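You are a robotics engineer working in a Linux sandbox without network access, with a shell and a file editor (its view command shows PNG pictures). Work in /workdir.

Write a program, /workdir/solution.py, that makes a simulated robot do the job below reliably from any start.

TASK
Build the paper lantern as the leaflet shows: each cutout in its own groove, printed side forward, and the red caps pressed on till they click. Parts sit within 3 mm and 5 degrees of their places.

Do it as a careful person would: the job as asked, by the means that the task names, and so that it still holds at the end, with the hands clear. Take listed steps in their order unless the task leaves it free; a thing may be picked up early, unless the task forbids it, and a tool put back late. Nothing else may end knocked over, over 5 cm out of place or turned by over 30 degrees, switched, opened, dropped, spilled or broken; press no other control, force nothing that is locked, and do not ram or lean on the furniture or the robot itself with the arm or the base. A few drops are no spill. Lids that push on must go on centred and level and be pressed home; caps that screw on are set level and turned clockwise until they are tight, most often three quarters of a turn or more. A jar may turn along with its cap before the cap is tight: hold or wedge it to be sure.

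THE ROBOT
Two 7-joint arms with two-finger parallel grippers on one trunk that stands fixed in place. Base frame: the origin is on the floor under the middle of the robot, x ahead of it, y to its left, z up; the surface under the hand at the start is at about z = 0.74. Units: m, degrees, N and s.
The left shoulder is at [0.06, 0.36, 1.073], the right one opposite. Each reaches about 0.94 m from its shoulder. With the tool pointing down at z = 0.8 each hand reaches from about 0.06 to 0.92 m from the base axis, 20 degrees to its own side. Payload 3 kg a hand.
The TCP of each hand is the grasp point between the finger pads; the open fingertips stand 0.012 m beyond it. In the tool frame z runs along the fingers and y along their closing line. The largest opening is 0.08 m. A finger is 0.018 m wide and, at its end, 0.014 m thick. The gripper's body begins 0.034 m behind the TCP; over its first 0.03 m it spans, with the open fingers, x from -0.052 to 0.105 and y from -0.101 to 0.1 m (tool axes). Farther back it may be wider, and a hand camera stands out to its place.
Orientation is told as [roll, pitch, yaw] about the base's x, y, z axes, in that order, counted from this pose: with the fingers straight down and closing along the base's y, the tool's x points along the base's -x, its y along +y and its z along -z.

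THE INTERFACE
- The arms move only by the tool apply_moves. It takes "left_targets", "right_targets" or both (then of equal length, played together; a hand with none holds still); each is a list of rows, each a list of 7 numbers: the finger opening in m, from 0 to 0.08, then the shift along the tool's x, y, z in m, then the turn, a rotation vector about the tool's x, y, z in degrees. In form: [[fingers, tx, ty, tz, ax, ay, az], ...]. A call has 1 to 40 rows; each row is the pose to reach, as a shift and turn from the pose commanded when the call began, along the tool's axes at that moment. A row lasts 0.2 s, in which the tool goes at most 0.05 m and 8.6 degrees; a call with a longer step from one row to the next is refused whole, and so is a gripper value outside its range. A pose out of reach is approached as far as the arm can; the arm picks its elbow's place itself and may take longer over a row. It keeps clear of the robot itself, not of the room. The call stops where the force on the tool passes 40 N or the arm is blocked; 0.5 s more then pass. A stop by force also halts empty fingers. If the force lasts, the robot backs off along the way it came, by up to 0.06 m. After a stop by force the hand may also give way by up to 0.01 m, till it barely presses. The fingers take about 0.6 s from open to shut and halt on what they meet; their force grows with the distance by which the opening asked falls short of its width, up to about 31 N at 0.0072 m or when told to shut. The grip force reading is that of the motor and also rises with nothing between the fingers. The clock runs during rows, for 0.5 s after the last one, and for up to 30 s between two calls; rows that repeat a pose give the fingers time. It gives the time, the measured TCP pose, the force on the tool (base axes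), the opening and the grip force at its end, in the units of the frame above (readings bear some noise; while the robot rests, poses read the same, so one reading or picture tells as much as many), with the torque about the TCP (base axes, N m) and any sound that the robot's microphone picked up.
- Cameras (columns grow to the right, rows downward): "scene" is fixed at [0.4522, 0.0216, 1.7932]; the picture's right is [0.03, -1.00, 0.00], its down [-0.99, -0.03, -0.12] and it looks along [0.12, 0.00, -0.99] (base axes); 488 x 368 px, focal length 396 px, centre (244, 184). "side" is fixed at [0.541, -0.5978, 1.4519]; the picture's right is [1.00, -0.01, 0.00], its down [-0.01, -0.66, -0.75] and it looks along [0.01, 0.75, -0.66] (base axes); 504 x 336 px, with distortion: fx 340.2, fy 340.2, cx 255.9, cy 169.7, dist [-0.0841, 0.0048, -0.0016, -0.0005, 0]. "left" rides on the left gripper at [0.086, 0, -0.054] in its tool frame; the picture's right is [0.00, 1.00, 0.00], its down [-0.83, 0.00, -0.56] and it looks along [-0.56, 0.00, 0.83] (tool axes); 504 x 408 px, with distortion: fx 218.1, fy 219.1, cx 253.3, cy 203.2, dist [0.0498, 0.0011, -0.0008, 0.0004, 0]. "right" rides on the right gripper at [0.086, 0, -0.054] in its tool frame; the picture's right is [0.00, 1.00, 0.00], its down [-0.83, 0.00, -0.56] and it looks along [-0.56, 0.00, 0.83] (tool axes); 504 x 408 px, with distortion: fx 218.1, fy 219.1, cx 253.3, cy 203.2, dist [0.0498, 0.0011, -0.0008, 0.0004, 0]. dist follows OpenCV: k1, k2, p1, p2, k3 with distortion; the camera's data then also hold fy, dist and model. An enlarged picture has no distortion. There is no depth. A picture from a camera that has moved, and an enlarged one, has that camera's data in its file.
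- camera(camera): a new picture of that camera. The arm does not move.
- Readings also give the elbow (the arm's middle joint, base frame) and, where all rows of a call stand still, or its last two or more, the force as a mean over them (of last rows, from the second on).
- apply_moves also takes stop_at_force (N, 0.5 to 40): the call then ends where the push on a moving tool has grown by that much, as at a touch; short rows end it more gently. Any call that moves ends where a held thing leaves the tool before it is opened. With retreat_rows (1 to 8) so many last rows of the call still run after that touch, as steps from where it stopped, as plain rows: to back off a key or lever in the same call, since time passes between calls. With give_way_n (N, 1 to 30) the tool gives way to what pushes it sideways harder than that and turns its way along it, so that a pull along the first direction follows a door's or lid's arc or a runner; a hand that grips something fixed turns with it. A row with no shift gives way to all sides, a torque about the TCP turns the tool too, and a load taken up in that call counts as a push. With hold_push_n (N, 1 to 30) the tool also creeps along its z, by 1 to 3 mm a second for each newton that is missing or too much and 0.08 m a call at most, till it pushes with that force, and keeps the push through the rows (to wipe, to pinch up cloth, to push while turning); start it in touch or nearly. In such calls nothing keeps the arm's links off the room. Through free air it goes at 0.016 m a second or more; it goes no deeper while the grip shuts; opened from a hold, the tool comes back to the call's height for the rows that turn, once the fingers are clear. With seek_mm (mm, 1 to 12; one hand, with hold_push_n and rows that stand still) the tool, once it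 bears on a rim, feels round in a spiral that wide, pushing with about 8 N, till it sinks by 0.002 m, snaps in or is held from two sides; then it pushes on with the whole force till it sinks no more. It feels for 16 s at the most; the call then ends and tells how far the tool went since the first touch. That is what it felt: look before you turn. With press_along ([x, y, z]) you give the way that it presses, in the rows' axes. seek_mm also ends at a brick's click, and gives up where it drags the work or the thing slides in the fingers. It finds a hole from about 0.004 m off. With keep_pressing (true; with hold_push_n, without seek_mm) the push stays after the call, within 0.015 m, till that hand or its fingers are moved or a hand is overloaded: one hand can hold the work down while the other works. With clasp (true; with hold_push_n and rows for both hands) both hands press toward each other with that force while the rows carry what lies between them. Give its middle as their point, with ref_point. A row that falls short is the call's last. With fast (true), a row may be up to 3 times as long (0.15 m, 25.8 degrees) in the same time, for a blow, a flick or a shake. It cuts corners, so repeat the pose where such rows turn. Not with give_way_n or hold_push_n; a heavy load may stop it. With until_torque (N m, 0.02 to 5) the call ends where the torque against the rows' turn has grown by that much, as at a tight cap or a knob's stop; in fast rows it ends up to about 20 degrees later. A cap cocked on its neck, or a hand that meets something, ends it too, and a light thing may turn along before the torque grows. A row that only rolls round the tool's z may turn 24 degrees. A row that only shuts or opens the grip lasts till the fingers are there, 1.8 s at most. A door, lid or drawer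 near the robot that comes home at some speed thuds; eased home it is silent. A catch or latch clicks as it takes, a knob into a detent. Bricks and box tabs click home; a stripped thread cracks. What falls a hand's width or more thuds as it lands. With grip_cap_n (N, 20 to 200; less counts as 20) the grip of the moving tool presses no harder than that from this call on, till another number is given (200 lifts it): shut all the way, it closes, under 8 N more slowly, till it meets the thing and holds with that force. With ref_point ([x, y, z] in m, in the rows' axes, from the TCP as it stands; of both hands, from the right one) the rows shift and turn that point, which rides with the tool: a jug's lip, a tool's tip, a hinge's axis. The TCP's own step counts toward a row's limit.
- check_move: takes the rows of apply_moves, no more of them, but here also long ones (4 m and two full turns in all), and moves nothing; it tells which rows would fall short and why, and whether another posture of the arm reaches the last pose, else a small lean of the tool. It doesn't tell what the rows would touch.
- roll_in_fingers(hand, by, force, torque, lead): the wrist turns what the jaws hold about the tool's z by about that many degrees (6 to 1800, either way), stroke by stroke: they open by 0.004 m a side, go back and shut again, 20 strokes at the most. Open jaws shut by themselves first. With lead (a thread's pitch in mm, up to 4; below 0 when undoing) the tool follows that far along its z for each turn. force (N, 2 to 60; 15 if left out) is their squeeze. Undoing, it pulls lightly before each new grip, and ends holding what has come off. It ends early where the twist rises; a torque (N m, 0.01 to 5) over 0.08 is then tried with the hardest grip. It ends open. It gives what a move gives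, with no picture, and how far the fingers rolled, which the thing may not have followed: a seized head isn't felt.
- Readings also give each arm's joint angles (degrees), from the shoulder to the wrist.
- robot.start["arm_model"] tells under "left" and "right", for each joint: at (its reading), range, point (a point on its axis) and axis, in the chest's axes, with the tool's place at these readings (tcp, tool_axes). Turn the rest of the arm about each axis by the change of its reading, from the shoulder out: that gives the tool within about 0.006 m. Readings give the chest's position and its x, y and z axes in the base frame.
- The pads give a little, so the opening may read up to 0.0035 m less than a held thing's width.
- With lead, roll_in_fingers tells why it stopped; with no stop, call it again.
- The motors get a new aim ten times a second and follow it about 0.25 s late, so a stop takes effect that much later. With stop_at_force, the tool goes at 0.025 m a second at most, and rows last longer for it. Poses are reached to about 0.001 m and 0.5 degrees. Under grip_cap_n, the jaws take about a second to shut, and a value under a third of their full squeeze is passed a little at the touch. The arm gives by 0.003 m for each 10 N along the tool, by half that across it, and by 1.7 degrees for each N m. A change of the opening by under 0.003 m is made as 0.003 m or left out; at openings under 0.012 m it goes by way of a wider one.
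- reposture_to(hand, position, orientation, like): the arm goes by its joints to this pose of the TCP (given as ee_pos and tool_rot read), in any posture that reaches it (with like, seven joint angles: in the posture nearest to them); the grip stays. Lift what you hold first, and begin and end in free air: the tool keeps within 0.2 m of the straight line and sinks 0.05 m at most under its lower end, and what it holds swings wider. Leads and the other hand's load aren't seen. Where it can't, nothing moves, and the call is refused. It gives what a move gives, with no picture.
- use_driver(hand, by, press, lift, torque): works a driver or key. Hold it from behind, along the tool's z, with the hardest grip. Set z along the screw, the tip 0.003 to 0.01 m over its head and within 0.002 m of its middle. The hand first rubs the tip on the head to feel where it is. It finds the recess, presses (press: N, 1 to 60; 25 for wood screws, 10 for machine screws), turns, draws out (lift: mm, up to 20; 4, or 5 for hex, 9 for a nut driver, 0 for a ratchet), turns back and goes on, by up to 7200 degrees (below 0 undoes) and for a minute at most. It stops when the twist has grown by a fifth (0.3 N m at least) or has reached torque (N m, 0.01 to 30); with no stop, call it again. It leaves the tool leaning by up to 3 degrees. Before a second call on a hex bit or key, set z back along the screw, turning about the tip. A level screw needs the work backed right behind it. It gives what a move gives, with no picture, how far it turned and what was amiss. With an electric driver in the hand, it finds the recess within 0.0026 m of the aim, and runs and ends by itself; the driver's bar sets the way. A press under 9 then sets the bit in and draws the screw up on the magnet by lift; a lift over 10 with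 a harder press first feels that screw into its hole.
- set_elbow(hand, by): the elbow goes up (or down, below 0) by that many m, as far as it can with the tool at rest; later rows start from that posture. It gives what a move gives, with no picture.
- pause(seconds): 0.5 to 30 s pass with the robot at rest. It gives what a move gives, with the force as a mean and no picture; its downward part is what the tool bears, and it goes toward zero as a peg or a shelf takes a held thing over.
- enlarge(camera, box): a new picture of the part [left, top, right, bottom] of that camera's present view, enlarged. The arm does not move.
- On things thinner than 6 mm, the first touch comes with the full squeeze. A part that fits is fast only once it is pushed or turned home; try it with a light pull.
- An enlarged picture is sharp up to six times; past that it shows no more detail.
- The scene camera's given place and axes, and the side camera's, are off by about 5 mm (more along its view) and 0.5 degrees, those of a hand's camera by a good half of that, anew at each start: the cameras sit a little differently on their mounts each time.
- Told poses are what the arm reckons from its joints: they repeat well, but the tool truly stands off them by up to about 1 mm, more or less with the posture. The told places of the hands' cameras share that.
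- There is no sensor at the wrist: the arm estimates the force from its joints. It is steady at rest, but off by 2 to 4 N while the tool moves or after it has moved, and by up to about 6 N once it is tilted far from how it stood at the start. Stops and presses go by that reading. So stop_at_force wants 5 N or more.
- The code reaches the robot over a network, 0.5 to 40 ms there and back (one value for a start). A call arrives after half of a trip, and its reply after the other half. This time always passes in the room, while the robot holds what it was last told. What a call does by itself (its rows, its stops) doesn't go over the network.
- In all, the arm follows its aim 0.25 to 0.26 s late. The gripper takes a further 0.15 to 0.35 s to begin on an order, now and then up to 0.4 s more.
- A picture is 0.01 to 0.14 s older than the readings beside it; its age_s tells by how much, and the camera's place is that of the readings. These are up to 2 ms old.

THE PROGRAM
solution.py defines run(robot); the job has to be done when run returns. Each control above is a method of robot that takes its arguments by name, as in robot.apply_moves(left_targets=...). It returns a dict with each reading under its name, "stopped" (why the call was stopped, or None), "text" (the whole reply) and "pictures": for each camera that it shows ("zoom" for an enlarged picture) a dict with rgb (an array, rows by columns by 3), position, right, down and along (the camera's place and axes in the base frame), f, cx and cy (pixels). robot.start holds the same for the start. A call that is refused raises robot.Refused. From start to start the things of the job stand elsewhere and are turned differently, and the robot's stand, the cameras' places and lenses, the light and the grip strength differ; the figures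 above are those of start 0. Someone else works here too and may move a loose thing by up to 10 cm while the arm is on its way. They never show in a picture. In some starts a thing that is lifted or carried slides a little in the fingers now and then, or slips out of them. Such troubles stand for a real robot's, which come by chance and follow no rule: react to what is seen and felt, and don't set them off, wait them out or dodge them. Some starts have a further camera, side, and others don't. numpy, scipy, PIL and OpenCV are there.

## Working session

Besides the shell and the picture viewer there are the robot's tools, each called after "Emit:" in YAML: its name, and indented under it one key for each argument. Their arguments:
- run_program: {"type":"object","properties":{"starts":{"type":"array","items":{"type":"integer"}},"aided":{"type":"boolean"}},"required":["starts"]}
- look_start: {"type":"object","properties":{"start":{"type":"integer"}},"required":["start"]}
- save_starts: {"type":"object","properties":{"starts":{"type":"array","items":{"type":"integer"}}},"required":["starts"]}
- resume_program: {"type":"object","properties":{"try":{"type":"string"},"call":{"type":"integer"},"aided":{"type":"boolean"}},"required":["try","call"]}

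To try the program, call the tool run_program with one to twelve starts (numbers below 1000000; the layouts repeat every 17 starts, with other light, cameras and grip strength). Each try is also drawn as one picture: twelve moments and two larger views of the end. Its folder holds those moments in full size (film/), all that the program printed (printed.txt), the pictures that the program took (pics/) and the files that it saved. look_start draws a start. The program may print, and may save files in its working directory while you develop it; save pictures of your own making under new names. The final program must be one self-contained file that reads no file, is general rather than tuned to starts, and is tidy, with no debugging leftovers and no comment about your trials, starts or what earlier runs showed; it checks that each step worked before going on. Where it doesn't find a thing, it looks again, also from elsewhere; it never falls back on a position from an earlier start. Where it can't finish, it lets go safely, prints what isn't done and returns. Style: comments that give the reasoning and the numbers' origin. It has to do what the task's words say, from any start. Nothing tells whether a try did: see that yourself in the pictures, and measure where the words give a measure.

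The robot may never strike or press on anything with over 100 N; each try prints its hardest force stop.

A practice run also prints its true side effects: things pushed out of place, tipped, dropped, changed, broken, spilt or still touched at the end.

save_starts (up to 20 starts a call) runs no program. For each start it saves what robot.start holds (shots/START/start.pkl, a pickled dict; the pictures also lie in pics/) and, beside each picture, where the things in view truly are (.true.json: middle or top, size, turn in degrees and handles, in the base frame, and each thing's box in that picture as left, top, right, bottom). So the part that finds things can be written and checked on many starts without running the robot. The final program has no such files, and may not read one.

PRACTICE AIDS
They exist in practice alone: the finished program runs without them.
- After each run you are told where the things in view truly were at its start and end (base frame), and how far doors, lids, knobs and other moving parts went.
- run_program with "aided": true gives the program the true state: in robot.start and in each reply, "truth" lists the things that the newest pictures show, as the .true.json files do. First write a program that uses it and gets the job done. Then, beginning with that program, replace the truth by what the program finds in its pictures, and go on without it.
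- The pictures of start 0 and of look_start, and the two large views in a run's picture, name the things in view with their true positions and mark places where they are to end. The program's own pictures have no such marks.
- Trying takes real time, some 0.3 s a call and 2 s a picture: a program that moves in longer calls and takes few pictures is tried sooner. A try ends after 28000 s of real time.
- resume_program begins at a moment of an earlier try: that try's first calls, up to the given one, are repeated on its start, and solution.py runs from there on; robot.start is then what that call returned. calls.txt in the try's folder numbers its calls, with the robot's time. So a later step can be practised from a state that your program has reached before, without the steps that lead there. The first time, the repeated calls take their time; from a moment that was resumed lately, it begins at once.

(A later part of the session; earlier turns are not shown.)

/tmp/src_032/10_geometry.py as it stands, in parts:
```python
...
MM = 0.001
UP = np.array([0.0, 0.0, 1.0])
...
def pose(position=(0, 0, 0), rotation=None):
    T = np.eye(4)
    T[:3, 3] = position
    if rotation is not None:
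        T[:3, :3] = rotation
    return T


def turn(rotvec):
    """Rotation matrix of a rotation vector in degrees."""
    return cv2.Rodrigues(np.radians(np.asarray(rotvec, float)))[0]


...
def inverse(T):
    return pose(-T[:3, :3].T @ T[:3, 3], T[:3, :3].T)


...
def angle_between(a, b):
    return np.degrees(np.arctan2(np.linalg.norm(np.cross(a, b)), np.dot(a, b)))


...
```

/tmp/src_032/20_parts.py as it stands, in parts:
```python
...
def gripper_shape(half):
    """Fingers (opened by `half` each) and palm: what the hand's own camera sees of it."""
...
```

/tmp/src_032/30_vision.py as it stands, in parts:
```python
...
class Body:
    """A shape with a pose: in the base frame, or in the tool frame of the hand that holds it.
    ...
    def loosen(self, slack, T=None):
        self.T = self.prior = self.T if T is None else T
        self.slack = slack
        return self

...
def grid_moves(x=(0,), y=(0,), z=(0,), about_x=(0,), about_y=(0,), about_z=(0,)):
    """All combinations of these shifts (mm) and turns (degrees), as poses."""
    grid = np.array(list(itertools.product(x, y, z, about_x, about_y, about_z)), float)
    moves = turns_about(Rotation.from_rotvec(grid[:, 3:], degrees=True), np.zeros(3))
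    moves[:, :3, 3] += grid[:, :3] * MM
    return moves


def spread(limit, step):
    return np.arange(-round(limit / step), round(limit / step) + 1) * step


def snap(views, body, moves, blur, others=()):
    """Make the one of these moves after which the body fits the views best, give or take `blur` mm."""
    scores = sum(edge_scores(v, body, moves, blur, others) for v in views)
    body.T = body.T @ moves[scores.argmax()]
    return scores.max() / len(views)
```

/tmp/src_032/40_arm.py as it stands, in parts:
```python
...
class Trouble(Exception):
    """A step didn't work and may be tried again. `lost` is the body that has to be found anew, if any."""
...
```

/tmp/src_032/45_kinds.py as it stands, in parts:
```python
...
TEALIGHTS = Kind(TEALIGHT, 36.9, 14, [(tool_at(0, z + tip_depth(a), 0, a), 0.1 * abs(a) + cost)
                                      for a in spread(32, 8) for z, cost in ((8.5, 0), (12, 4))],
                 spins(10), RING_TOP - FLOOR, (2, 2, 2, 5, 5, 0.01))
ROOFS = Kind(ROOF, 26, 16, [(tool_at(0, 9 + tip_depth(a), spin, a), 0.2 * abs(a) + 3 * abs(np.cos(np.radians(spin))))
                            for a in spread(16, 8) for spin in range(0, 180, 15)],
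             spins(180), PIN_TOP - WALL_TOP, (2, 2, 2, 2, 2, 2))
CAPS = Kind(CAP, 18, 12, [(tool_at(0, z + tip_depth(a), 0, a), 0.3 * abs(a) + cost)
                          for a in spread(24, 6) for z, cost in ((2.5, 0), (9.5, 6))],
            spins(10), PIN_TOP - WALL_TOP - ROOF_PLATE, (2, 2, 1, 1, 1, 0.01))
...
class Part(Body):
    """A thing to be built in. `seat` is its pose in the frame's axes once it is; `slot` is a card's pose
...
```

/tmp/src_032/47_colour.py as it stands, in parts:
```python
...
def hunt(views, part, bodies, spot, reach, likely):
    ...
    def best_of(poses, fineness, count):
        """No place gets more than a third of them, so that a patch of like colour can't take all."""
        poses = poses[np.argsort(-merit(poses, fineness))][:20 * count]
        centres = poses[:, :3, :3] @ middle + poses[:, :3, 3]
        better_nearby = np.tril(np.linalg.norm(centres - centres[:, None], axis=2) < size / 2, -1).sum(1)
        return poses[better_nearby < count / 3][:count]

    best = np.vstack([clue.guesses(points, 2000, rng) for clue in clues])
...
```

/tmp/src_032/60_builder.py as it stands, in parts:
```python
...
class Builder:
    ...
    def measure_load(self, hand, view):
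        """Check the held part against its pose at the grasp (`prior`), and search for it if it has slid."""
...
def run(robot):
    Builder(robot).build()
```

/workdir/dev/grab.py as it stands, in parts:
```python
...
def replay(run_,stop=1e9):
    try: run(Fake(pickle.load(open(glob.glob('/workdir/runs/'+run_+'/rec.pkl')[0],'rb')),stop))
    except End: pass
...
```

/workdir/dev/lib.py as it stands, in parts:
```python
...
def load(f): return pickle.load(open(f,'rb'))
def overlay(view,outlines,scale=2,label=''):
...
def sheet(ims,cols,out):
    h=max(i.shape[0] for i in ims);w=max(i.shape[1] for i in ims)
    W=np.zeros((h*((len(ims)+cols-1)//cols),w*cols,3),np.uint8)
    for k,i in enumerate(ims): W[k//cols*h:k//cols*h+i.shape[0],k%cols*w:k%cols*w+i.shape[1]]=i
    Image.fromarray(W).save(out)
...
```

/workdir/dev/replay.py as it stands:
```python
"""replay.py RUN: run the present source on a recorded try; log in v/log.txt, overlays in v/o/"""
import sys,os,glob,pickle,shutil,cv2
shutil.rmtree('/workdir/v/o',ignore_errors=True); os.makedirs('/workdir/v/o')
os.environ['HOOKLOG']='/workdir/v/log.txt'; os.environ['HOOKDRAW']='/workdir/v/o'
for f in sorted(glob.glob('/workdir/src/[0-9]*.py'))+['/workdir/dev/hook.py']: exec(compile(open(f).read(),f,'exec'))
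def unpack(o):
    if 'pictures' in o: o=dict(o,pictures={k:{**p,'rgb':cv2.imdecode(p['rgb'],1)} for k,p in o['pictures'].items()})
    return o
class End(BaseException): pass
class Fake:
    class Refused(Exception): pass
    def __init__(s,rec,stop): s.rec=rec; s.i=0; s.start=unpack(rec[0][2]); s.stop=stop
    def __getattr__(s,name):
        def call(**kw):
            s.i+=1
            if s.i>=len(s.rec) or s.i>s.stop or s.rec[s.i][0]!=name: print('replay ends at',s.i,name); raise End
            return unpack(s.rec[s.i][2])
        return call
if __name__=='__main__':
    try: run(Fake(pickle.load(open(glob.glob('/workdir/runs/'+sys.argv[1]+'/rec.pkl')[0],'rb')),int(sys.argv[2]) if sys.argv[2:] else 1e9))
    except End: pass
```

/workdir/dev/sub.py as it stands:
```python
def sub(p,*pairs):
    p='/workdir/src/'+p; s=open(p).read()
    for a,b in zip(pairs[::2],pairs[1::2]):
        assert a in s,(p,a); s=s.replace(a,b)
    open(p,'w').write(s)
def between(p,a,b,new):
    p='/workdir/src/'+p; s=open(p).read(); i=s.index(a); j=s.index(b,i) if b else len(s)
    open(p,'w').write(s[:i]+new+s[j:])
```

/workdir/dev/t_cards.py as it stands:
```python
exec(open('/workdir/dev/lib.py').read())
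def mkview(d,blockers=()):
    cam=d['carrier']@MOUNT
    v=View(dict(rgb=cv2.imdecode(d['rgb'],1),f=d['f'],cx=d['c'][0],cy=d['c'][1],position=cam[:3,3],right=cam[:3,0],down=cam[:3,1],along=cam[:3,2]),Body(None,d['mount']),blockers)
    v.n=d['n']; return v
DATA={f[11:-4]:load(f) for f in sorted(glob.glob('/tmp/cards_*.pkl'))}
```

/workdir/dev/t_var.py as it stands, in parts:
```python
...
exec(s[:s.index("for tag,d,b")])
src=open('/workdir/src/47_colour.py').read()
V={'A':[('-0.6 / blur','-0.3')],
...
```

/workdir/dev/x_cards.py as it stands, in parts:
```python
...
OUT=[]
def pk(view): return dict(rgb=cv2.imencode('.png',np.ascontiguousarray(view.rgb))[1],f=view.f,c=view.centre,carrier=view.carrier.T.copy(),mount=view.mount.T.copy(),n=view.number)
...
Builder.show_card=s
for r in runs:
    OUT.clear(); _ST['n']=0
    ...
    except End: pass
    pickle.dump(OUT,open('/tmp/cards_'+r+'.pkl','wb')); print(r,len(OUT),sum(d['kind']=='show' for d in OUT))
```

Emit:
run_program:
  starts: [38,37,3,101,102,103,104,105]

```text
start 38: the program ran to its end; ended at 517 s after 327 calls; force stops 0; side effects: none; picture: runs/032_start38/film.png
truly, at the start (base frame, m): lantern frame middle [0.677, 0.063, 0.815], turned -112.0 degrees; gate cutout middle [0.785, -0.15, 0.806], turned -90.0 degrees; fir cutout middle [0.745, 0.29, 0.806], turned -90.0 degrees; village cutout middle [0.825, -0.15, 0.806], turned -90.0 degrees; forest cutout middle [0.825, 0.29, 0.806], turned -90.0 degrees; mountain cutout middle [0.745, -0.15, 0.806], turned -90.0 degrees; star cutout middle [0.787, 0.29, 0.806], turned -90.0 degrees; diffuser sheet middle [0.865, 0.29, 0.806], turned -90.0 degrees; roof frame middle [0.606, 0.298, 0.763], turned -99.0 degrees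; battery tealight middle [0.567, -0.146, 0.764], turned -126.0 degrees; battery tealight middle [0.649, -0.259, 0.767], turned 94.0 degrees; pin cap middle [0.595, -0.096, 0.758], turned -115.0 degrees; pin cap middle [0.867, -0.229, 0.758], turned -80.0 degrees; card stand middle [0.805, 0.29, 0.764], turned -90.0 degrees; project board middle [0.74, 0.07, 0.744], turned -90.0 degrees
truly, at the end (base frame, m): lantern frame middle [0.677, 0.063, 0.815], turned -112.0 degrees; gate cutout middle [0.609, 0.091, 0.814], turned -112.0 degrees; fir cutout middle [0.623, 0.086, 0.814], turned -112.0 degrees; village cutout middle [0.636, 0.079, 0.814], turned -112.0 degrees; forest cutout middle [0.65, 0.075, 0.814], turned -112.0 degrees; mountain cutout middle [0.664, 0.068, 0.814], turned -112.0 degrees; star cutout middle [0.678, 0.063, 0.814], turned -112.0 degrees; diffuser sheet middle [0.692, 0.058, 0.814], turned -112.0 degrees; roof frame middle [0.606, 0.298, 0.763], turned -99.0 degrees; battery tealight middle [0.748, 0.079, 0.781], turned -98.0 degrees; battery tealight middle [0.716, 0.003, 0.781], turned -110.0 degrees; pin cap middle [0.595, -0.096, 0.758], turned -115.0 degrees; pin cap middle [0.867, -0.229, 0.758], turned -80.0 degrees; napkin middle [0.443, -0.669, 0.761], its own corners [[0.453, -0.625, 0.74], [0.496, -0.715, 0.747], [0.377, -0.782, 0.74], [0.33, -0.616, 0.74]], 35% lying open
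A setback: the tealight slipped out of the fingers.
A setback: the roof can't be made out in the fingers.
A setback: the roof can't be made out in the fingers.
A setback: the roof can't be made out in the fingers.
A setback: the roof can't be made out in the fingers.
A setback: the roof can't be made out in the fingers.
A setback: the roof can't be made out in the fingers.
A setback: the roof can't be made out in the fingers.
A setback: the roof can't be made out in the fingers.
A setback: the roof can't be made out in the fingers.
A setback: the roof can't be made out in the fingers.
Stopping, since the roof couldn't be built in. Not in place: roof, cap, cap.

start 37: the program ran to its end; ended at 533 s after 348 calls; force stops 0; side effects: none; picture: runs/032_start37/film.png
truly, at the start (base frame, m): lantern frame middle [0.594, 0.042, 0.815], turned -89.0 degrees; gate cutout middle [0.735, -0.2, 0.806], turned -90.0 degrees; fir cutout middle [0.695, 0.24, 0.806], turned -90.0 degrees; village cutout middle [0.775, -0.2, 0.806], turned -90.0 degrees; forest cutout middle [0.775, 0.24, 0.806], turned -90.0 degrees; mountain cutout middle [0.695, -0.2, 0.806], turned -90.0 degrees; star cutout middle [0.737, 0.24, 0.806], turned -90.0 degrees; diffuser sheet middle [0.815, 0.24, 0.806], turned -90.0 degrees; roof frame middle [0.537, 0.258, 0.763], turned 62.0 degrees; battery tealight middle [0.558, -0.145, 0.767], turned -134.0 degrees; battery tealight middle [0.539, -0.208, 0.767], turned 62.0 degrees; pin cap middle [0.61, -0.213, 0.758], turned 1.0 degrees; pin cap middle [0.653, -0.292, 0.758], turned -139.0 degrees; project board middle [0.69, 0.02, 0.744], turned -90.0 degrees; card stand middle [0.755, 0.24, 0.764], turned -90.0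 degrees; card stand middle [0.735, -0.2, 0.764], turned -90.0 degrees
truly, at the end (base frame, m): lantern frame middle [0.594, 0.042, 0.815], turned -90.0 degrees; gate cutout middle [0.52, 0.042, 0.814], turned -89.0 degrees; fir cutout middle [0.535, 0.042, 0.814], turned -89.0 degrees; village cutout middle [0.55, 0.042, 0.814], turned -90.0 degrees; forest cutout middle [0.565, 0.043, 0.814], turned -90.0 degrees; mountain cutout middle [0.58, 0.042, 0.814], turned -89.0 degrees; star cutout middle [0.595, 0.043, 0.814], turned -89.0 degrees; diffuser sheet middle [0.611, 0.043, 0.814], turned -89.0 degrees; roof frame middle [0.565, 0.042, 0.882], turned -90.0 degrees; battery tealight middle [0.653, 0.084, 0.781], turned -164.0 degrees; battery tealight middle [0.654, 0.001, 0.781], turned 112.0 degrees; pin cap middle [0.566, -0.041, 0.883], turned 19.0 degrees; pin cap middle [0.565, 0.125, 0.883], turned -100.0 degrees
A setback: the village slipped out of the fingers.
The lantern is built.

start 3: the program ran to its end; ended at 588 s after 362 calls; force stops 0; side effects: none; picture: runs/032_start3/film.png
truly, at the start (base frame, m): lantern frame middle [0.594, 0.042, 0.815], turned -90.0 degrees; gate cutout middle [0.735, -0.2, 0.806], turned -90.0 degrees; fir cutout middle [0.695, 0.24, 0.806], turned -90.0 degrees; village cutout middle [0.775, -0.2, 0.806], turned -90.0 degrees; forest cutout middle [0.775, 0.24, 0.806], turned -90.0 degrees; mountain cutout middle [0.695, -0.2, 0.806], turned -90.0 degrees; star cutout middle [0.737, 0.24, 0.806], turned -90.0 degrees; diffuser sheet middle [0.815, 0.24, 0.806], turned -90.0 degrees; roof frame middle [0.537, 0.258, 0.763], turned 62.0 degrees; battery tealight middle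 [0.558, -0.145, 0.767], turned -134.0 degrees; battery tealight middle [0.539, -0.208, 0.767], turned 62.0 degrees; pin cap middle [0.61, -0.213, 0.758], turned 1.0 degrees; pin cap middle [0.653, -0.292, 0.758], turned -139.0 degrees; card stand middle [0.755, 0.24, 0.764], turned -90.0 degrees; project board middle [0.69, 0.02, 0.744], turned -90.0 degrees; card stand middle [0.735, -0.2, 0.764], turned -90.0 degrees
truly, at the end (base frame, m): lantern frame middle [0.594, 0.042, 0.815], turned -90.0 degrees; gate cutout middle [0.52, 0.042, 0.814], turned -90.0 degrees; fir cutout middle [0.536, 0.041, 0.814], turned -89.0 degrees; village cutout middle [0.55, 0.042, 0.814], turned -90.0 degrees; forest cutout middle [0.566, 0.042, 0.814], turned -90.0 degrees; mountain cutout middle [0.58, 0.042, 0.814], turned -90.0 degrees; star cutout middle [0.596, 0.042, 0.814], turned -89.0 degrees; diffuser sheet middle [0.61, 0.042, 0.814], turned -90.0 degrees; roof frame middle [0.566, 0.042, 0.882], turned 91.0 degrees; battery tealight middle [0.653, 0.086, 0.781], turned -174.0 degrees; battery tealight middle [0.654, 0.002, 0.781], turned 112.0 degrees; pin cap middle [0.566, -0.041, 0.883], turned 20.0 degrees; pin cap middle [0.565, 0.125, 0.883], turned -101.0 degrees
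A setback: the mountain slipped out of the fingers.
A setback: the roof slipped out of the fingers.
The lantern is built.

start 101: the program ran to its end; ended at 483 s after 324 calls; force stops 0; side effects: none; picture: runs/032_start101/film.png
truly, at the start (base frame, m): lantern frame middle [0.579, 0.107, 0.815], turned -86.0 degrees; gate cutout middle [0.735, -0.1, 0.806], turned -90.0 degrees; fir cutout middle [0.695, 0.34, 0.806], turned -90.0 degrees; village cutout middle [0.775, -0.1, 0.806], turned -90.0 degrees; forest cutout middle [0.775, 0.34, 0.806], turned -90.0 degrees; mountain cutout middle [0.695, -0.1, 0.806], turned -90.0 degrees; star cutout middle [0.737, 0.34, 0.806], turned -90.0 degrees; diffuser sheet middle [0.815, 0.34, 0.806], turned -90.0 degrees; roof frame middle [0.547, 0.341, 0.763], turned 118.0 degrees; battery tealight middle [0.534, -0.08, 0.767], turned -97.0 degrees; battery tealight middle [0.467, -0.205, 0.759], turned -82.0 degrees; pin cap middle [0.548, -0.034, 0.758], turned 32.0 degrees; pin cap middle [0.652, -0.233, 0.758], turned -149.0 degrees; project board middle [0.69, 0.12, 0.744], turned -90.0 degrees; card stand middle [0.755, 0.34, 0.764], turned -90.0 degrees; card stand middle [0.735, -0.1, 0.764], turned -90.0 degrees
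truly, at the end (base frame, m): lantern frame middle [0.579, 0.107, 0.815], turned -86.0 degrees; gate cutout middle [0.505, 0.102, 0.814], turned -86.0 degrees; fir cutout middle [0.52, 0.104, 0.814], turned -86.0 degrees; village cutout middle [0.535, 0.104, 0.814], turned -86.0 degrees; forest cutout middle [0.55, 0.105, 0.814], turned -86.0 degrees; mountain cutout middle [0.565, 0.106, 0.814], turned -86.0 degrees; star cutout middle [0.58, 0.108, 0.814], turned -86.0 degrees; diffuser sheet middle [0.595, 0.109, 0.814], turned -86.0 degrees; roof frame middle [0.549, 0.106, 0.882], turned 94.0 degrees; battery tealight middle [0.642, 0.069, 0.781], turned 38.0 degrees; battery tealight middle [0.635, 0.154, 0.781], turned -48.0 degrees; pin cap middle [0.556, 0.023, 0.883], turned 16.0 degrees; pin cap middle [0.544, 0.188, 0.883], turned -115.0 degrees; napkin middle [0.393, -0.619, 0.761], its own corners [[0.404, -0.574, 0.74], [0.447, -0.665, 0.747], [0.327, -0.732, 0.74], [0.28, -0.566, 0.74]], 35% lying open
The lantern is built.

start 102: the program did not end by itself; ended at 124 s after 65 calls; force stops 0; side effects: none; picture: runs/032_start102/film.png
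truly, at the start (base frame, m): lantern frame middle [0.642, 0.12, 0.815], turned -90.0 degrees; gate cutout middle [0.735, -0.1, 0.806], turned -90.0 degrees; fir cutout middle [0.695, 0.34, 0.806], turned -90.0 degrees; village cutout middle [0.775, -0.1, 0.806], turned -90.0 degrees; forest cutout middle [0.775, 0.34, 0.806], turned -90.0 degrees; mountain cutout middle [0.695, -0.1, 0.806], turned -90.0 degrees; star cutout middle [0.737, 0.34, 0.806], turned -90.0 degrees; diffuser sheet middle [0.815, 0.34, 0.806], turned -90.0 degrees; roof frame middle [0.534, 0.344, 0.763], turned 159.0 degrees; battery tealight middle [0.537, -0.193, 0.767], turned -117.0 degrees; battery tealight middle [0.6, -0.16, 0.767], turned 60.0 degrees; pin cap middle [0.549, -0.063, 0.758], turned -24.0 degrees; pin cap middle [0.699, -0.225, 0.758], turned 92.0 degrees; card stand middle [0.735, -0.1, 0.764], turned -90.0 degrees; card stand middle [0.755, 0.34, 0.764], turned -90.0 degrees; napkin middle [0.608, -0.632, 0.763], its own corners [[0.628, -0.604, 0.742], [0.66, -0.673, 0.76], [0.683, -0.685, 0.786], [0.515, -0.698, 0.74]], 27% lying open
truly, at the end (base frame, m): lantern frame middle [0.642, 0.12, 0.815], turned -90.0 degrees; gate cutout middle [0.735, -0.1, 0.806], turned -90.0 degrees; fir cutout middle [0.695, 0.34, 0.806], turned -90.0 degrees; village cutout middle [0.775, -0.1, 0.806], turned -90.0 degrees; forest cutout middle [0.775, 0.34, 0.806], turned -90.0 degrees; mountain cutout middle [0.695, -0.1, 0.806], turned -90.0 degrees; star cutout middle [0.737, 0.34, 0.806], turned -90.0 degrees; diffuser sheet middle [0.815, 0.34, 0.806], turned -90.0 degrees; roof frame middle [0.534, 0.344, 0.763], turned 159.0 degrees; battery tealight middle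 [0.537, -0.193, 0.767], turned -117.0 degrees; battery tealight middle [0.646, -0.087, 0.767], turned 72.0 degrees; pin cap middle [0.549, -0.063, 0.758], turned -24.0 degrees; pin cap middle [0.699, -0.225, 0.758], turned 92.0 degrees; card stand middle [0.735, -0.1, 0.764], turned -90.0 degrees
A setback: the tealight isn't where it was.

start 103: the program ran to its end; ended at 484 s after 321 calls; force stops 0; side effects: none; picture: runs/032_start103/film.png
truly, at the start (base frame, m): lantern frame middle [0.595, 0.012, 0.815], turned -17.0 degrees; gate cutout middle [0.73, -0.2, 0.806], turned -90.0 degrees; fir cutout middle [0.691, 0.24, 0.806], turned -90.0 degrees; village cutout middle [0.77, -0.2, 0.806], turned -90.0 degrees; forest cutout middle [0.771, 0.24, 0.806], turned -90.0 degrees; mountain cutout middle [0.69, -0.2, 0.806], turned -90.0 degrees; star cutout middle [0.733, 0.24, 0.806], turned -90.0 degrees; diffuser sheet middle [0.811, 0.239, 0.806], turned -90.0 degrees; roof frame middle [0.543, 0.32, 0.763], turned -88.0 degrees; battery tealight middle [0.532, -0.236, 0.767], turned -143.0 degrees; battery tealight middle [0.527, -0.322, 0.767], turned 3.0 degrees; pin cap middle [0.6, -0.265, 0.758], turned -164.0 degrees; pin cap middle [0.648, -0.261, 0.758], turned -103.0 degrees; card stand middle [0.751, 0.24, 0.764], turned -90.0 degrees; card stand middle [0.73, -0.2, 0.764], turned -90.0 degrees; project board middle [0.685, 0.02, 0.744], turned -90.0 degrees
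truly, at the end (base frame, m): lantern frame middle [0.595, 0.012, 0.815], turned -17.0 degrees; gate cutout middle [0.574, -0.059, 0.814], turned -17.0 degrees; fir cutout middle [0.578, -0.044, 0.814], turned -17.0 degrees; village cutout middle [0.583, -0.03, 0.814], turned -17.0 degrees; forest cutout middle [0.587, -0.016, 0.814], turned -17.0 degrees; mountain cutout middle [0.591, -0.001, 0.814], turned -17.0 degrees; star cutout middle [0.596, 0.013, 0.814], turned -17.0 degrees; diffuser sheet middle [0.6, 0.027, 0.814], turned -17.0 degrees; roof frame middle [0.587, -0.016, 0.882], turned 163.0 degrees; battery tealight middle [0.653, 0.057, 0.781], turned -101.0 degrees; battery tealight middle [0.573, 0.081, 0.781], turned 56.0 degrees; pin cap middle [0.507, 0.009, 0.883], turned -130.0 degrees; pin cap middle [0.666, -0.04, 0.883], turned -60.0 degrees
The lantern is built.

start 104: the program ran to its end; ended at 523 s after 338 calls; force stops 0; side effects: none; picture: runs/032_start104/film.png
truly, at the start (base frame, m): lantern frame middle [0.543, 0.064, 0.815], turned 92.0 degrees; gate cutout middle [0.735, -0.2, 0.806], turned -90.0 degrees; fir cutout middle [0.695, 0.24, 0.806], turned -90.0 degrees; village cutout middle [0.775, -0.2, 0.806], turned -90.0 degrees; forest cutout middle [0.775, 0.24, 0.806], turned -90.0 degrees; mountain cutout middle [0.695, -0.2, 0.806], turned -90.0 degrees; star cutout middle [0.737, 0.24, 0.806], turned -90.0 degrees; diffuser sheet middle [0.815, 0.24, 0.806], turned -90.0 degrees; roof frame middle [0.532, 0.287, 0.763], turned -3.0 degrees; battery tealight middle [0.41, -0.123, 0.759], turned -51.0 degrees; battery tealight middle [0.395, -0.23, 0.759], turned 116.0 degrees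; pin cap middle [0.578, -0.151, 0.758], turned 81.0 degrees; pin cap middle [0.659, -0.327, 0.758], turned -2.0 degrees; card stand middle [0.755, 0.24, 0.764], turned -90.0 degrees; card stand middle [0.735, -0.2, 0.764], turned -90.0 degrees; project board middle [0.69, 0.02, 0.744], turned -90.0 degrees
truly, at the end (base frame, m): lantern frame middle [0.543, 0.064, 0.815], turned 92.0 degrees; gate cutout middle [0.617, 0.066, 0.814], turned 92.0 degrees; fir cutout middle [0.602, 0.066, 0.814], turned 92.0 degrees; village cutout middle [0.587, 0.066, 0.814], turned 92.0 degrees; forest cutout middle [0.572, 0.065, 0.814], turned 92.0 degrees; mountain cutout middle [0.557, 0.065, 0.814], turned 92.0 degrees; star cutout middle [0.542, 0.064, 0.814], turned 92.0 degrees; diffuser sheet middle [0.527, 0.063, 0.814], turned 92.0 degrees; roof frame middle [0.573, 0.065, 0.882], turned 92.0 degrees; battery tealight middle [0.485, 0.021, 0.781], turned 2.0 degrees; battery tealight middle [0.483, 0.103, 0.781], turned 127.0 degrees; pin cap middle [0.57, 0.148, 0.883], turned 80.0 degrees; pin cap middle [0.575, -0.018, 0.883], turned 29.0 degrees
The lantern is built.

start 105: the program ran to its end; ended at 557 s after 350 calls; force stops 0; side effects: none; picture: runs/032_start105/film.png
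truly, at the start (base frame, m): lantern frame middle [0.594, 0.042, 0.815], turned -89.0 degrees; gate cutout middle [0.735, -0.2, 0.806], turned -90.0 degrees; fir cutout middle [0.695, 0.24, 0.806], turned -90.0 degrees; village cutout middle [0.775, -0.2, 0.806], turned -90.0 degrees; forest cutout middle [0.775, 0.24, 0.806], turned -90.0 degrees; mountain cutout middle [0.695, -0.2, 0.806], turned -90.0 degrees; star cutout middle [0.737, 0.24, 0.806], turned -90.0 degrees; diffuser sheet middle [0.815, 0.24, 0.806], turned -90.0 degrees; roof frame middle [0.537, 0.258, 0.763], turned 62.0 degrees; battery tealight middle [0.558, -0.145, 0.767], turned -134.0 degrees; battery tealight middle [0.539, -0.208, 0.767], turned 62.0 degrees; pin cap middle [0.61, -0.213, 0.758], turned 1.0 degrees; pin cap middle [0.653, -0.292, 0.758], turned -139.0 degrees; project board middle [0.69, 0.02, 0.744], turned -90.0 degrees; card stand middle [0.755, 0.24, 0.764], turned -90.0 degrees; card stand middle [0.735, -0.2, 0.764], turned -90.0 degrees
truly, at the end (base frame, m): lantern frame middle [0.594, 0.042, 0.815], turned -90.0 degrees; gate cutout middle [0.52, 0.041, 0.814], turned -89.0 degrees; fir cutout middle [0.535, 0.042, 0.814], turned -90.0 degrees; village cutout middle [0.55, 0.042, 0.814], turned -89.0 degrees; forest cutout middle [0.566, 0.043, 0.814], turned -89.0 degrees; mountain cutout middle [0.58, 0.043, 0.814], turned -90.0 degrees; star cutout middle [0.595, 0.042, 0.814], turned -90.0 degrees; diffuser sheet middle [0.611, 0.043, 0.814], turned -90.0 degrees; roof frame middle [0.565, 0.043, 0.882], turned -90.0 degrees; battery tealight middle [0.654, 0.085, 0.781], turned -164.0 degrees; battery tealight middle [0.654, 0.002, 0.781],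 turned 112.0 degrees; pin cap middle [0.566, -0.041, 0.883], turned 20.0 degrees; pin cap middle [0.565, 0.125, 0.883], turned -100.0 degrees
A setback: the forest slipped out of the fingers.
The lantern is built.
```

```bash
cd /workdir && tail -22 runs/032_start102/log.txt | cut -c1-220; cat runs/032_start102/printed.txt | tail -20; tail -3 runs/032_start102/calls.txt; echo; grep -n "plan roof" runs/032_start38/log.txt; awk '/plan roof/{p=1} p' runs/032_start38/log.txt | head -40 | cut -c1-200
```

```text
 48  88.4   fit [46, 48] cap 0.97/116 moved [-0.0 0.0 0.0][-0.4 0.4 -0.0] at [699.3 -225.5 749.0] 0.0 tilt 0.4
 48  88.4   fit [46, 48] cap 0.99/114 moved [0.5 0.1 -0.5][0.0 -0.5 0.0] at [699.8 -225.5 748.4] 0.0 tilt 0.2
 48  88.4 examine cap
 49  91.9     apply r 13 [80.0 133.3 166.3 -6.6]  -> [550.1 -58.7 930.9] F [1.7 0.5 -0.5] w 80.0 g 0 
 50  91.9   fit [50] cap 1.00/56 moved [0.0 -0.3 0.2][-0.0 0.1 -0.0] at [549.4 -63.6 748.2] -0.0 tilt 0.1
 51  94.7     apply r 10 [80.0 11.4 13.7 7.1]  -> [534.3 -67.3 923.7] F [-1.0 2.6 0.4] w 80.0 g 0 
 52  94.7   fit [50, 52] cap 0.96/116 moved [-0.1 0.1 0.1][-0.1 0.7 -0.0] at [549.3 -63.6 748.3] -0.0 tilt 0.8
 52  94.7   fit [50, 52] cap 1.00/114 moved [0.3 0.1 -0.0][0.3 -0.9 -0.0] at [549.6 -63.4 748.3] -0.0 tilt 0.2
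 52  94.7 plan tealight right grasp [0.0 0.0 20.5] lean 0 width 36.9 odd False tool tilt 0 cpu 6.5
 52  94.7 take 
 53 103.2     apply r 6 [50.9 -29.6 -109.4 -0.6]  -> [599.6 -160.1 924.2] F [1.3 1.7 -0.5] w 51.2 g 0 
 54 103.2   fit [54] tealight 1.00/92 moved [0.1 0.1 -0.1][-0.0 0.1 0.0] at [600.4 -160.4 748.1] 0.0 tilt 0.2
 55 108.8     apply r 5 [50.9 -1.5 -0.5 115.5] {'stop_at_force': 8.0} -> [600.9 -159.5 808.4] F [0.5 3.0 0.9] w 51.2 g 0 
 56 108.8   fit [56] tealight 0.40/116 moved [-2.7 -1.5 1.2][0.3 3.5 0.0] at [597.2 -163.4 749.2] 0.0 tilt 3.7
 56 108.8 TROUBLE the tealight isn't where it was
 56 108.8 find_again tealight 
 57 110.6     apply r 5 [50.9 -0.5 0.6 -115.9]  -> [600.5 -159.0 924.7] F [0.7 1.1 1.8] w 51.2 g 0 
 58 112.5     apply r 7 [50.9 86.8 32.6 -145.2]  -> [519.2 -204.8 1069.7] F [0.8 0.7 0.7] w 51.2 g 0 
 60 114.5     repos r 1 [0.0 0.0 0.0 0.0] {'hand': 'right', 'position': [0.3498, -0.41, 1.103], 'orientation': [0.0, 0.0, 0.0], 'like': [0.0, -50.0, 0.0, 155.0, 0.0, 75.0, 0.0]} -> [350.1 -409.9 1102.9] F [-1.1 2.0 0.6] 
 61 118.2     apply l 16 [80.0 -217.7 -483.3 33.5]  -> [567.6 -73.7 1069.2] F [0.0 0.6 -1.1] w 80.0 g 0 
 63 121.0     repos l 1 [0.0 0.0 0.0 0.0] {'hand': 'left', 'position': [0.3498, 0.41, 1.103], 'orientation': [0.0, 0.0, 0.0], 'like': [0.0, -50.0, 0.0, 155.0, 0.0, 75.0, 0.0]} -> [349.4 410.4 1102.5] F [0.8 0.9 0.1] w 80
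 64 123.8     apply r 11 [50.9 -217.6 164.5 34.4]  -> [567.5 -244.7 1068.1] F [0.2 1.6 0.4] w 51.2 g 0 
A setback: the tealight isn't where it was.
63 121.0 s reposture_to
64 123.8 s apply_moves
65 123.8 s enlarge

460:283 467.3 plan roof left grasp [0.0 0.0 21.0] lean 0 width 26 odd False tool tilt 0 cpu 0.1
283 467.3 plan roof left grasp [0.0 0.0 21.0] lean 0 width 26 odd False tool tilt 0 cpu 0.1
283 467.3 take 
284 470.7     repos r 1 [0.0 0.0 0.0 0.0] {'hand': 'right', 'position': [0.35009999999999997, -0.41, 1.103], 'orientation': [0.0, 0.0, 0.0], 'like': [0.0, -50.0, 0.0, 155.0, 0.0, 75.0, 0.0]} -> [350.1
285 473.4     apply l 11 [42.0 -256.8 -111.2 179.7]  -> [607.0 298.3 923.0] F [-2.4 -0.4 2.3] w 42.3 g 0 
286 473.4   fit [286] roof 0.93/453 moved [0.0 0.2 -0.2][-0.1 -0.1 0.0] at [607.3 298.2 746.3] 81.3 tilt 0.2
287 479.1     apply l 5 [42.0 -0.9 -0.1 115.6] {'stop_at_force': 8.0} -> [607.4 298.8 807.3] F [-0.2 1.6 3.6] w 42.3 g 0 
288 479.1   fit [288] roof 0.94/338 moved [-0.0 -0.1 0.1][-0.0 0.2 -0.0] at [607.4 298.2 746.4] 81.3 tilt 0.0
288 479.1   fit [286, 288] roof 0.94/792 moved [-0.1 0.0 0.0][0.0 -0.1 0.0] at [607.4 298.1 746.4] 81.3 tilt 0.1
288 479.1 close_on 
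289 480.1     apply l 1 [42.0 0.3 -0.6 15.2]  -> [606.7 297.8 793.0] F [-2.1 -0.4 4.0] w 42.3 g 0 
290 482.0     apply l 3 [42.0 -0.0 0.1 25.3] {'stop_at_force': 8.0} -> [606.3 298.1 766.8] F [-1.3 0.2 3.2] w 42.3 g 0 
291 483.1     apply l 1 [0.0 0.0 0.0 0.0]  -> [606.3 298.1 766.8] F [-1.6 -0.5 3.5] w 24.8 g 43 
292 485.0     apply l 7 [0.0 -0.0 0.1 -165.4]  -> [606.5 298.2 932.2] F [-1.9 0.7 -0.5] w 23.8 g 43 
292 485.0 set_in left  
293 487.2     apply l 8 [0.0 -77.2 -214.0 -0.5]  -> [650.4 74.3 932.1] F [-2.1 -0.1 2.4] w 23.8 g 43 
293 487.2       off seat [0.5 0.3 44.9][0.1 0.1 -0.1]
295 487.2   fit [294, 295] frame 0.86/486 moved [0.2 0.2 -0.3][0.0 -0.0 0.0] at [651.5 74.2 747.6] -111.8 tilt 0.1
295 487.2   fit [295] roof 0.31/344 moved [-0.0 0.2 -0.2][-0.2 0.7 -0.4] at [-0.0 0.2 -0.2] -0.4 tilt 179.3
295 487.2   fit [295] roof 0.51/358 moved [-0.4 0.3 0.1][0.2 -0.0 0.1] at [-0.3 0.5 12.5] -0.4 tilt 179.7
295 487.2 TROUBLE the roof can't be made out in the fingers
295 487.2 set_in left  
296 488.8     apply l 3 [0.0 0.1 -0.1 -0.7]  -> [650.4 74.4 932.8] F [-2.1 0.7 2.4] w 23.8 g 43 
296 488.8       off seat [-0.2 0.1 45.7][0.0 0.1 -0.1]
298 488.8   fit [297, 298] frame 0.86/502 moved [0.0 -0.1 -0.1][-0.0 -0.0 -0.0] at [651.4 74.3 747.5] -111.8 tilt 0.1
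298 488.8   fit [298] roof 0.36/343 moved [-0.2 0.1 -0.4][-0.1 0.3 -0.3] at [-0.2 0.1 -0.4] -0.3 tilt 179.6
298 488.8   fit [298] roof 0.52/359 moved [-0.7 0.3 0.5][0.1 -0.6 -0.0] at [-0.3 0.5 12.5] -0.4 tilt 179.8
298 488.8 TROUBLE the roof can't be made out in the fingers
298 488.8 set_in left  
299 490.4     apply l 3 [0.0 -0.0 -0.2 0.1]  -> [650.4 74.4 932.8] F [-2.0 0.7 2.3] w 23.8 g 43 
299 490.4       off seat [-0.4 0.0 45.9][-0.0 0.1 -0.1]
301 490.4   fit [300, 301] frame 0.85/516 moved [0.0 0.0 0.0][-0.0 -0.0 -0.0] at [651.5 74.2 747.5] -111.8 tilt 0.1
301 490.4   fit [301] roof 0.36/342 moved [-0.6 0.3 -0.1][-0.3 0.1 -0.5] at [-0.6 0.3 -0.1] -0.5 tilt 179.7
301 490.4   fit [301] roof 0.51/358 moved [-0.3 0.2 0.1][0.3 -0.3 0.1] at [-0.3 0.5 12.5] -0.3 tilt 179.8
301 490.4 TROUBLE the roof can't be made out in the fingers
301 490.4 set_in left  
302 492.0     apply l 3 [0.0 -0.0 -0.1 0.0]  -> [650.4 74.4 932.8] F [-2.0 0.8 2.3] w 23.8 g 43 
302 492.0       off seat [-0.4 0.0 45.9][0.1 0.1 -0.1]
304 492.0   fit [303, 304] frame 0.86/506 moved [0.0 -0.0 0.0][0.0 -0.0 0.0] at [651.5 74.2 747.5] -111.8 tilt 0.1
304 492.0   fit [304] roof 0.35/342 moved [-0.5 0.3 -0.0][-0.2 0.0 -0.5] at [-0.5 0.3 -0.0] -0.5 tilt 179.8
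304 492.0   fit [304] roof 0.49/358 moved [-0.4 0.2 0.1][0.2 -0.3 0.1] at [-0.3 0.5 12.6] -0.4 tilt 179.8
```

```bash
cd /workdir && dmesg 2>/dev/null | tail -5; cat /sys/fs/cgroup/memory.events /sys/fs/cgroup/memory.max /sys/fs/cgroup/memory.peak 2>/dev/null; free -m; python - <<'E'
import resource,sys
sys.argv=['x']; __name__='x'
exec(open('/workdir/dev/replay.py').read())
_h=hunt
def hunt(*a):
    print('before hunt',resource.getrusage(0).ru_maxrss//1024); r=_h(*a); print('after',resource.getrusage(0).ru_maxrss//1024); return r
try: run(Fake(pickle.load(open('/workdir/runs/032_start38/rec.pkl','rb')),299))
except End: pass
print('end',resource.getrusage(0).ru_maxrss//1024)
ims=[cv2.resize(cv2.imread(f'/workdir/v/o/{n:03d}.jpg'),None,fx=.8,fy=.8,interpolation=cv2.INTER_AREA) for n in (288,295)]
cv2.imwrite('/workdir/v/m.jpg',np.hstack(ims))
E
```

```text
               total        used        free      shared  buff/cache   available
Mem:            3984         353        3489          13         372        3631
Swap:              0           0           0
A setback: the tealight slipped out of the fingers.
before hunt 448
after 1638
before hunt 1638
after 1650
A setback: the roof can't be made out in the fingers.
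A setback: the roof can't be made out in the fingers.
replay ends at 300 enlarge
end 1650
```

View /workdir/v/m.jpg

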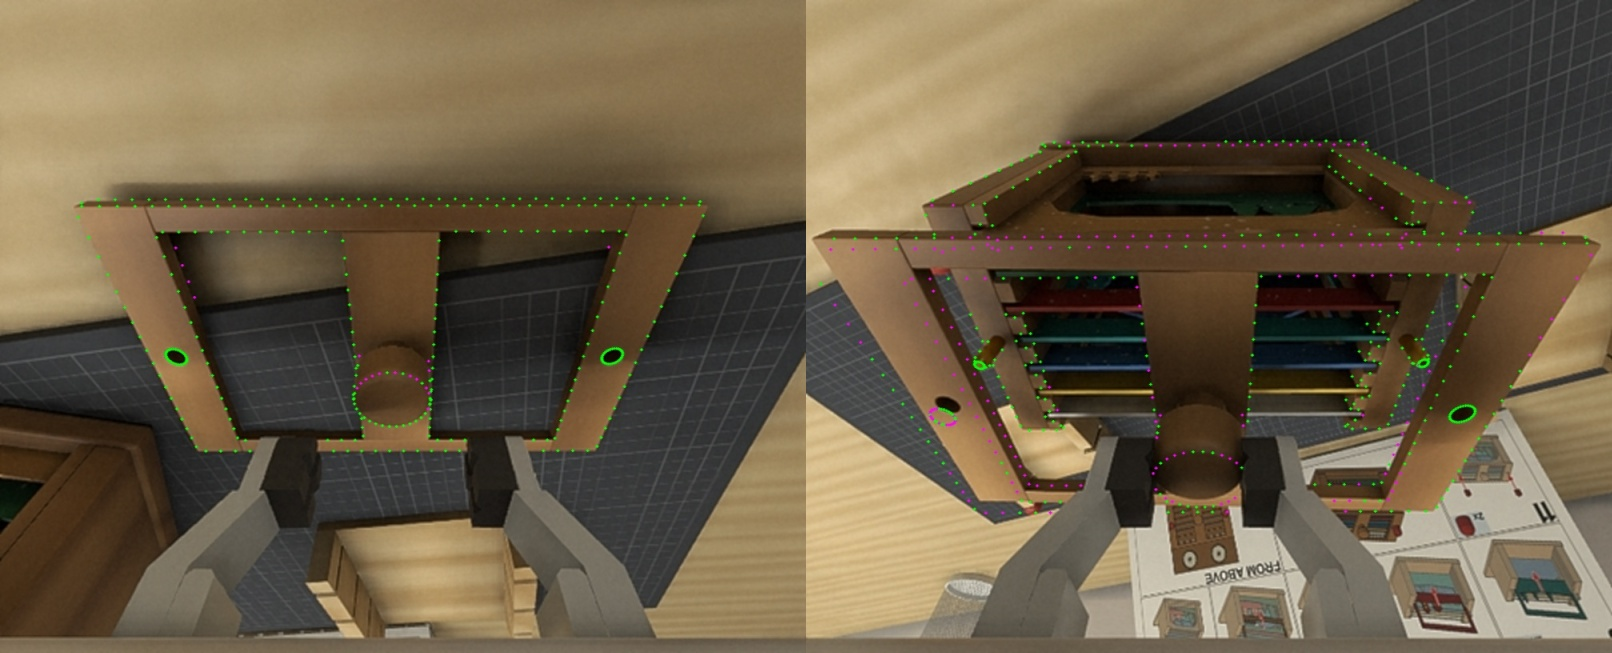

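```bash
cd /workdir && python - <<'E'
exec(open('dev/sub.py').read())
sub('47_colour.py','''        better_nearby = np.tril(np.linalg.norm(centres - centres[:, None], axis=2) < size / 2, -1).sum(1)
        return poses[better_nearby < count / 3][:count]
''','''        better_nearby = [np.sum(np.linalg.norm(centres[:i] - c, axis=1) < size / 2) for i, c in enumerate(centres)]
        return poses[np.less(better_nearby, count / 3)][:count]
''')
s=open('dev/x_cards.py').read()
s=s.replace("for r in runs:","""_m=Builder.measure_load
def m(self,hand,view):
    d=dict(kind='load',name=hand.held.name,side=hand.side,view=pk(view),prior=hand.held.prior.copy(),width=hand.width,frame=self.bench.frame.T.copy())
    OUT.append(d); _m(self,hand,view); d['T']=hand.held.T.copy()
Builder.measure_load=m
import resource
for r in runs:""").replace("sum(d['kind']=='show' for d in OUT))","sum(d['kind']=='show' for d in OUT),'MB',resource.getrusage(0).ru_maxrss//1024,flush=True)").replace("'/tmp/cards_'","'/workdir/dev/data/cards_'")
open('dev/x_cards.py','w').write(s)
s=open('dev/t_cards.py').read().replace("f[11:-4]","f.split('cards_')[1][:-4]").replace('/tmp/cards_','/workdir/dev/data/cards_'); open('dev/t_cards.py','w').write(s)
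E
mkdir -p dev/data; mv /tmp/cards_031* dev/data/
export OMP_NUM_THREADS=1 OPENBLAS_NUM_THREADS=1
(python dev/x_cards.py 032_start38 032_start3 032_start101 > /tmp/a.txt 2>&1 &) ; sleep 2; timeout 570 python dev/x_cards.py 032_start37 032_start103 032_start104 032_start105 > /tmp/b.txt 2>&1; grep -h "^032\|replay" /tmp/a.txt /tmp/b.txt; grep -h "corners\|finger 0\|finger 1" runs/032_*/log.txt | awk '{print $5,$6}' | sort | uniq -c; grep -c show_card runs/032_*/log.txt
```

```text
032_start38 29 0 MB 449
032_start3 26 1 MB 590
032_start101 27 0 MB 598
032_start37 27 0 MB 507
032_start103 25 0 MB 563
032_start104 28 0 MB 563
032_start105 27 1 MB 654
      2 corners 0.50/6
     99 corners 1.00/6
      1 finger 0.89/19
      1 finger 0.95/19
runs/032_start101/log.txt:0
runs/032_start102/log.txt:0
runs/032_start103/log.txt:0
runs/032_start104/log.txt:0
runs/032_start105/log.txt:1
runs/032_start3/log.txt:1
runs/032_start37/log.txt:0
runs/032_start38/log.txt:0
```

```bash
cd /workdir && python - <<'E'
exec(open('dev/sub.py').read())
between('60_builder.py','''            for reach, step, blur in ((12, 1.5, 0.9), (1.5, 0.5, 0.3)):''','''            part.loosen(part.slack, twin.T @ part.prior)''','''            slides = grid_moves(spread(6, 1.5), z=spread(12, 1.5) + 6, about_y=spread(24, 3))
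            # With only its end left between the pads, it can rock and spin too.
            rocks = grid_moves(z=spread(6, 1.5), about_x=spread(8, 2), about_z=spread(6, 2))
            fine = grid_moves(spread(1, 0.5), z=spread(1.5, 0.5), about_y=spread(3, 1))
            for moves, blur in ((slides, 0.9), (rocks, 0.9), (slides, 0.9), (fine, 0.3)):
                snap([view], twin, moves, blur)
            fit([view], [twin.loosen((2, 0.7, 2, 2, 4, 2))], reaches=(2.5, 1.5, 1, 0.6, 0.4))
            if twin.support < 0.6:
                raise Trouble(f"the {part.name} can't be made out in the fingers")
''')
E
cat > dev/t_load.py <<'E'
exec(open('/workdir/dev/t_cards.py').read())
import types,time
K={'roof':ROOFS,'cap':CAPS,'tealight':TEALIGHTS}; ims=[]; _f=fit; L=[]
def fit(v,b,*a,**k): r=_f(v,b,*a,**k); L.append((b[0].support,b[0].seen,r)); return r
rng=np.random.default_rng(1)
for r,D in DATA.items():
    last=None
    for d in D:
        if d['kind']!='load' or (d['name']==last and 'T' not in d and d['view']['n']>300): continue
        last=d['name']
        for trial in range(int(sys.argv[1])):
            h=types.SimpleNamespace(); p=Part(K[d['name']],d['prior'],d['name']); p.hand=h; h.held=p
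            if trial:   # pretend that it was taken otherwise
                if 'T' not in d: break
                m=pose((rng.uniform(-4,4)*MM,0,rng.uniform(2,9)*MM),turn((rng.normal(0,2)*(d['name']=='roof'),rng.uniform(-8,8),0))); p.loosen(p.slack,inverse(m)@d['T'])
            v=mkview(d['view'],[Body(gripper_shape(round(d['width']/2/MM*4)/4),np.eye(4),hand=h),p]); L.clear(); t=time.time()
            try: Builder.measure_load(None,h,v); ok=True
            except Trouble: ok=False
            if len(L)>1 or trial:
                ref=d.get('T',d['prior']); o=inverse(ref)@p.T
                print(r,v.n,d['name'],'fake' if trial else 'real',ok,['%.2f/%d'%l[:2] for l in L],'off',(ref[:3,:3]@o[:3,3]*1000).round(1),'tilt %.1f'%angle_between(o[:3,2],UP),'%.1fs'%(time.time()-t))
                if not trial: ims.append(overlay(v,L[-1][2],1,r))
sheet(ims,3,'/workdir/v/a.png')
E
python dev/t_load.py 1
```

```text
032_start104 69 tealight real True ['0.41/74', '1.00/77'] off [-0. -0.  0.] tilt 0.1 0.1s
032_start104 101 tealight real True ['0.67/81', '1.00/80'] off [-0.  0.  0.] tilt 0.0 0.1s
032_start38 295 roof real True ['0.31/344', '0.81/359'] off [ 0.3  0.5 14.4] tilt 1.5 0.3s
032_start38 298 roof real True ['0.36/343', '0.83/360'] off [ 0.3  0.5 14.4] tilt 1.4 0.3s
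```

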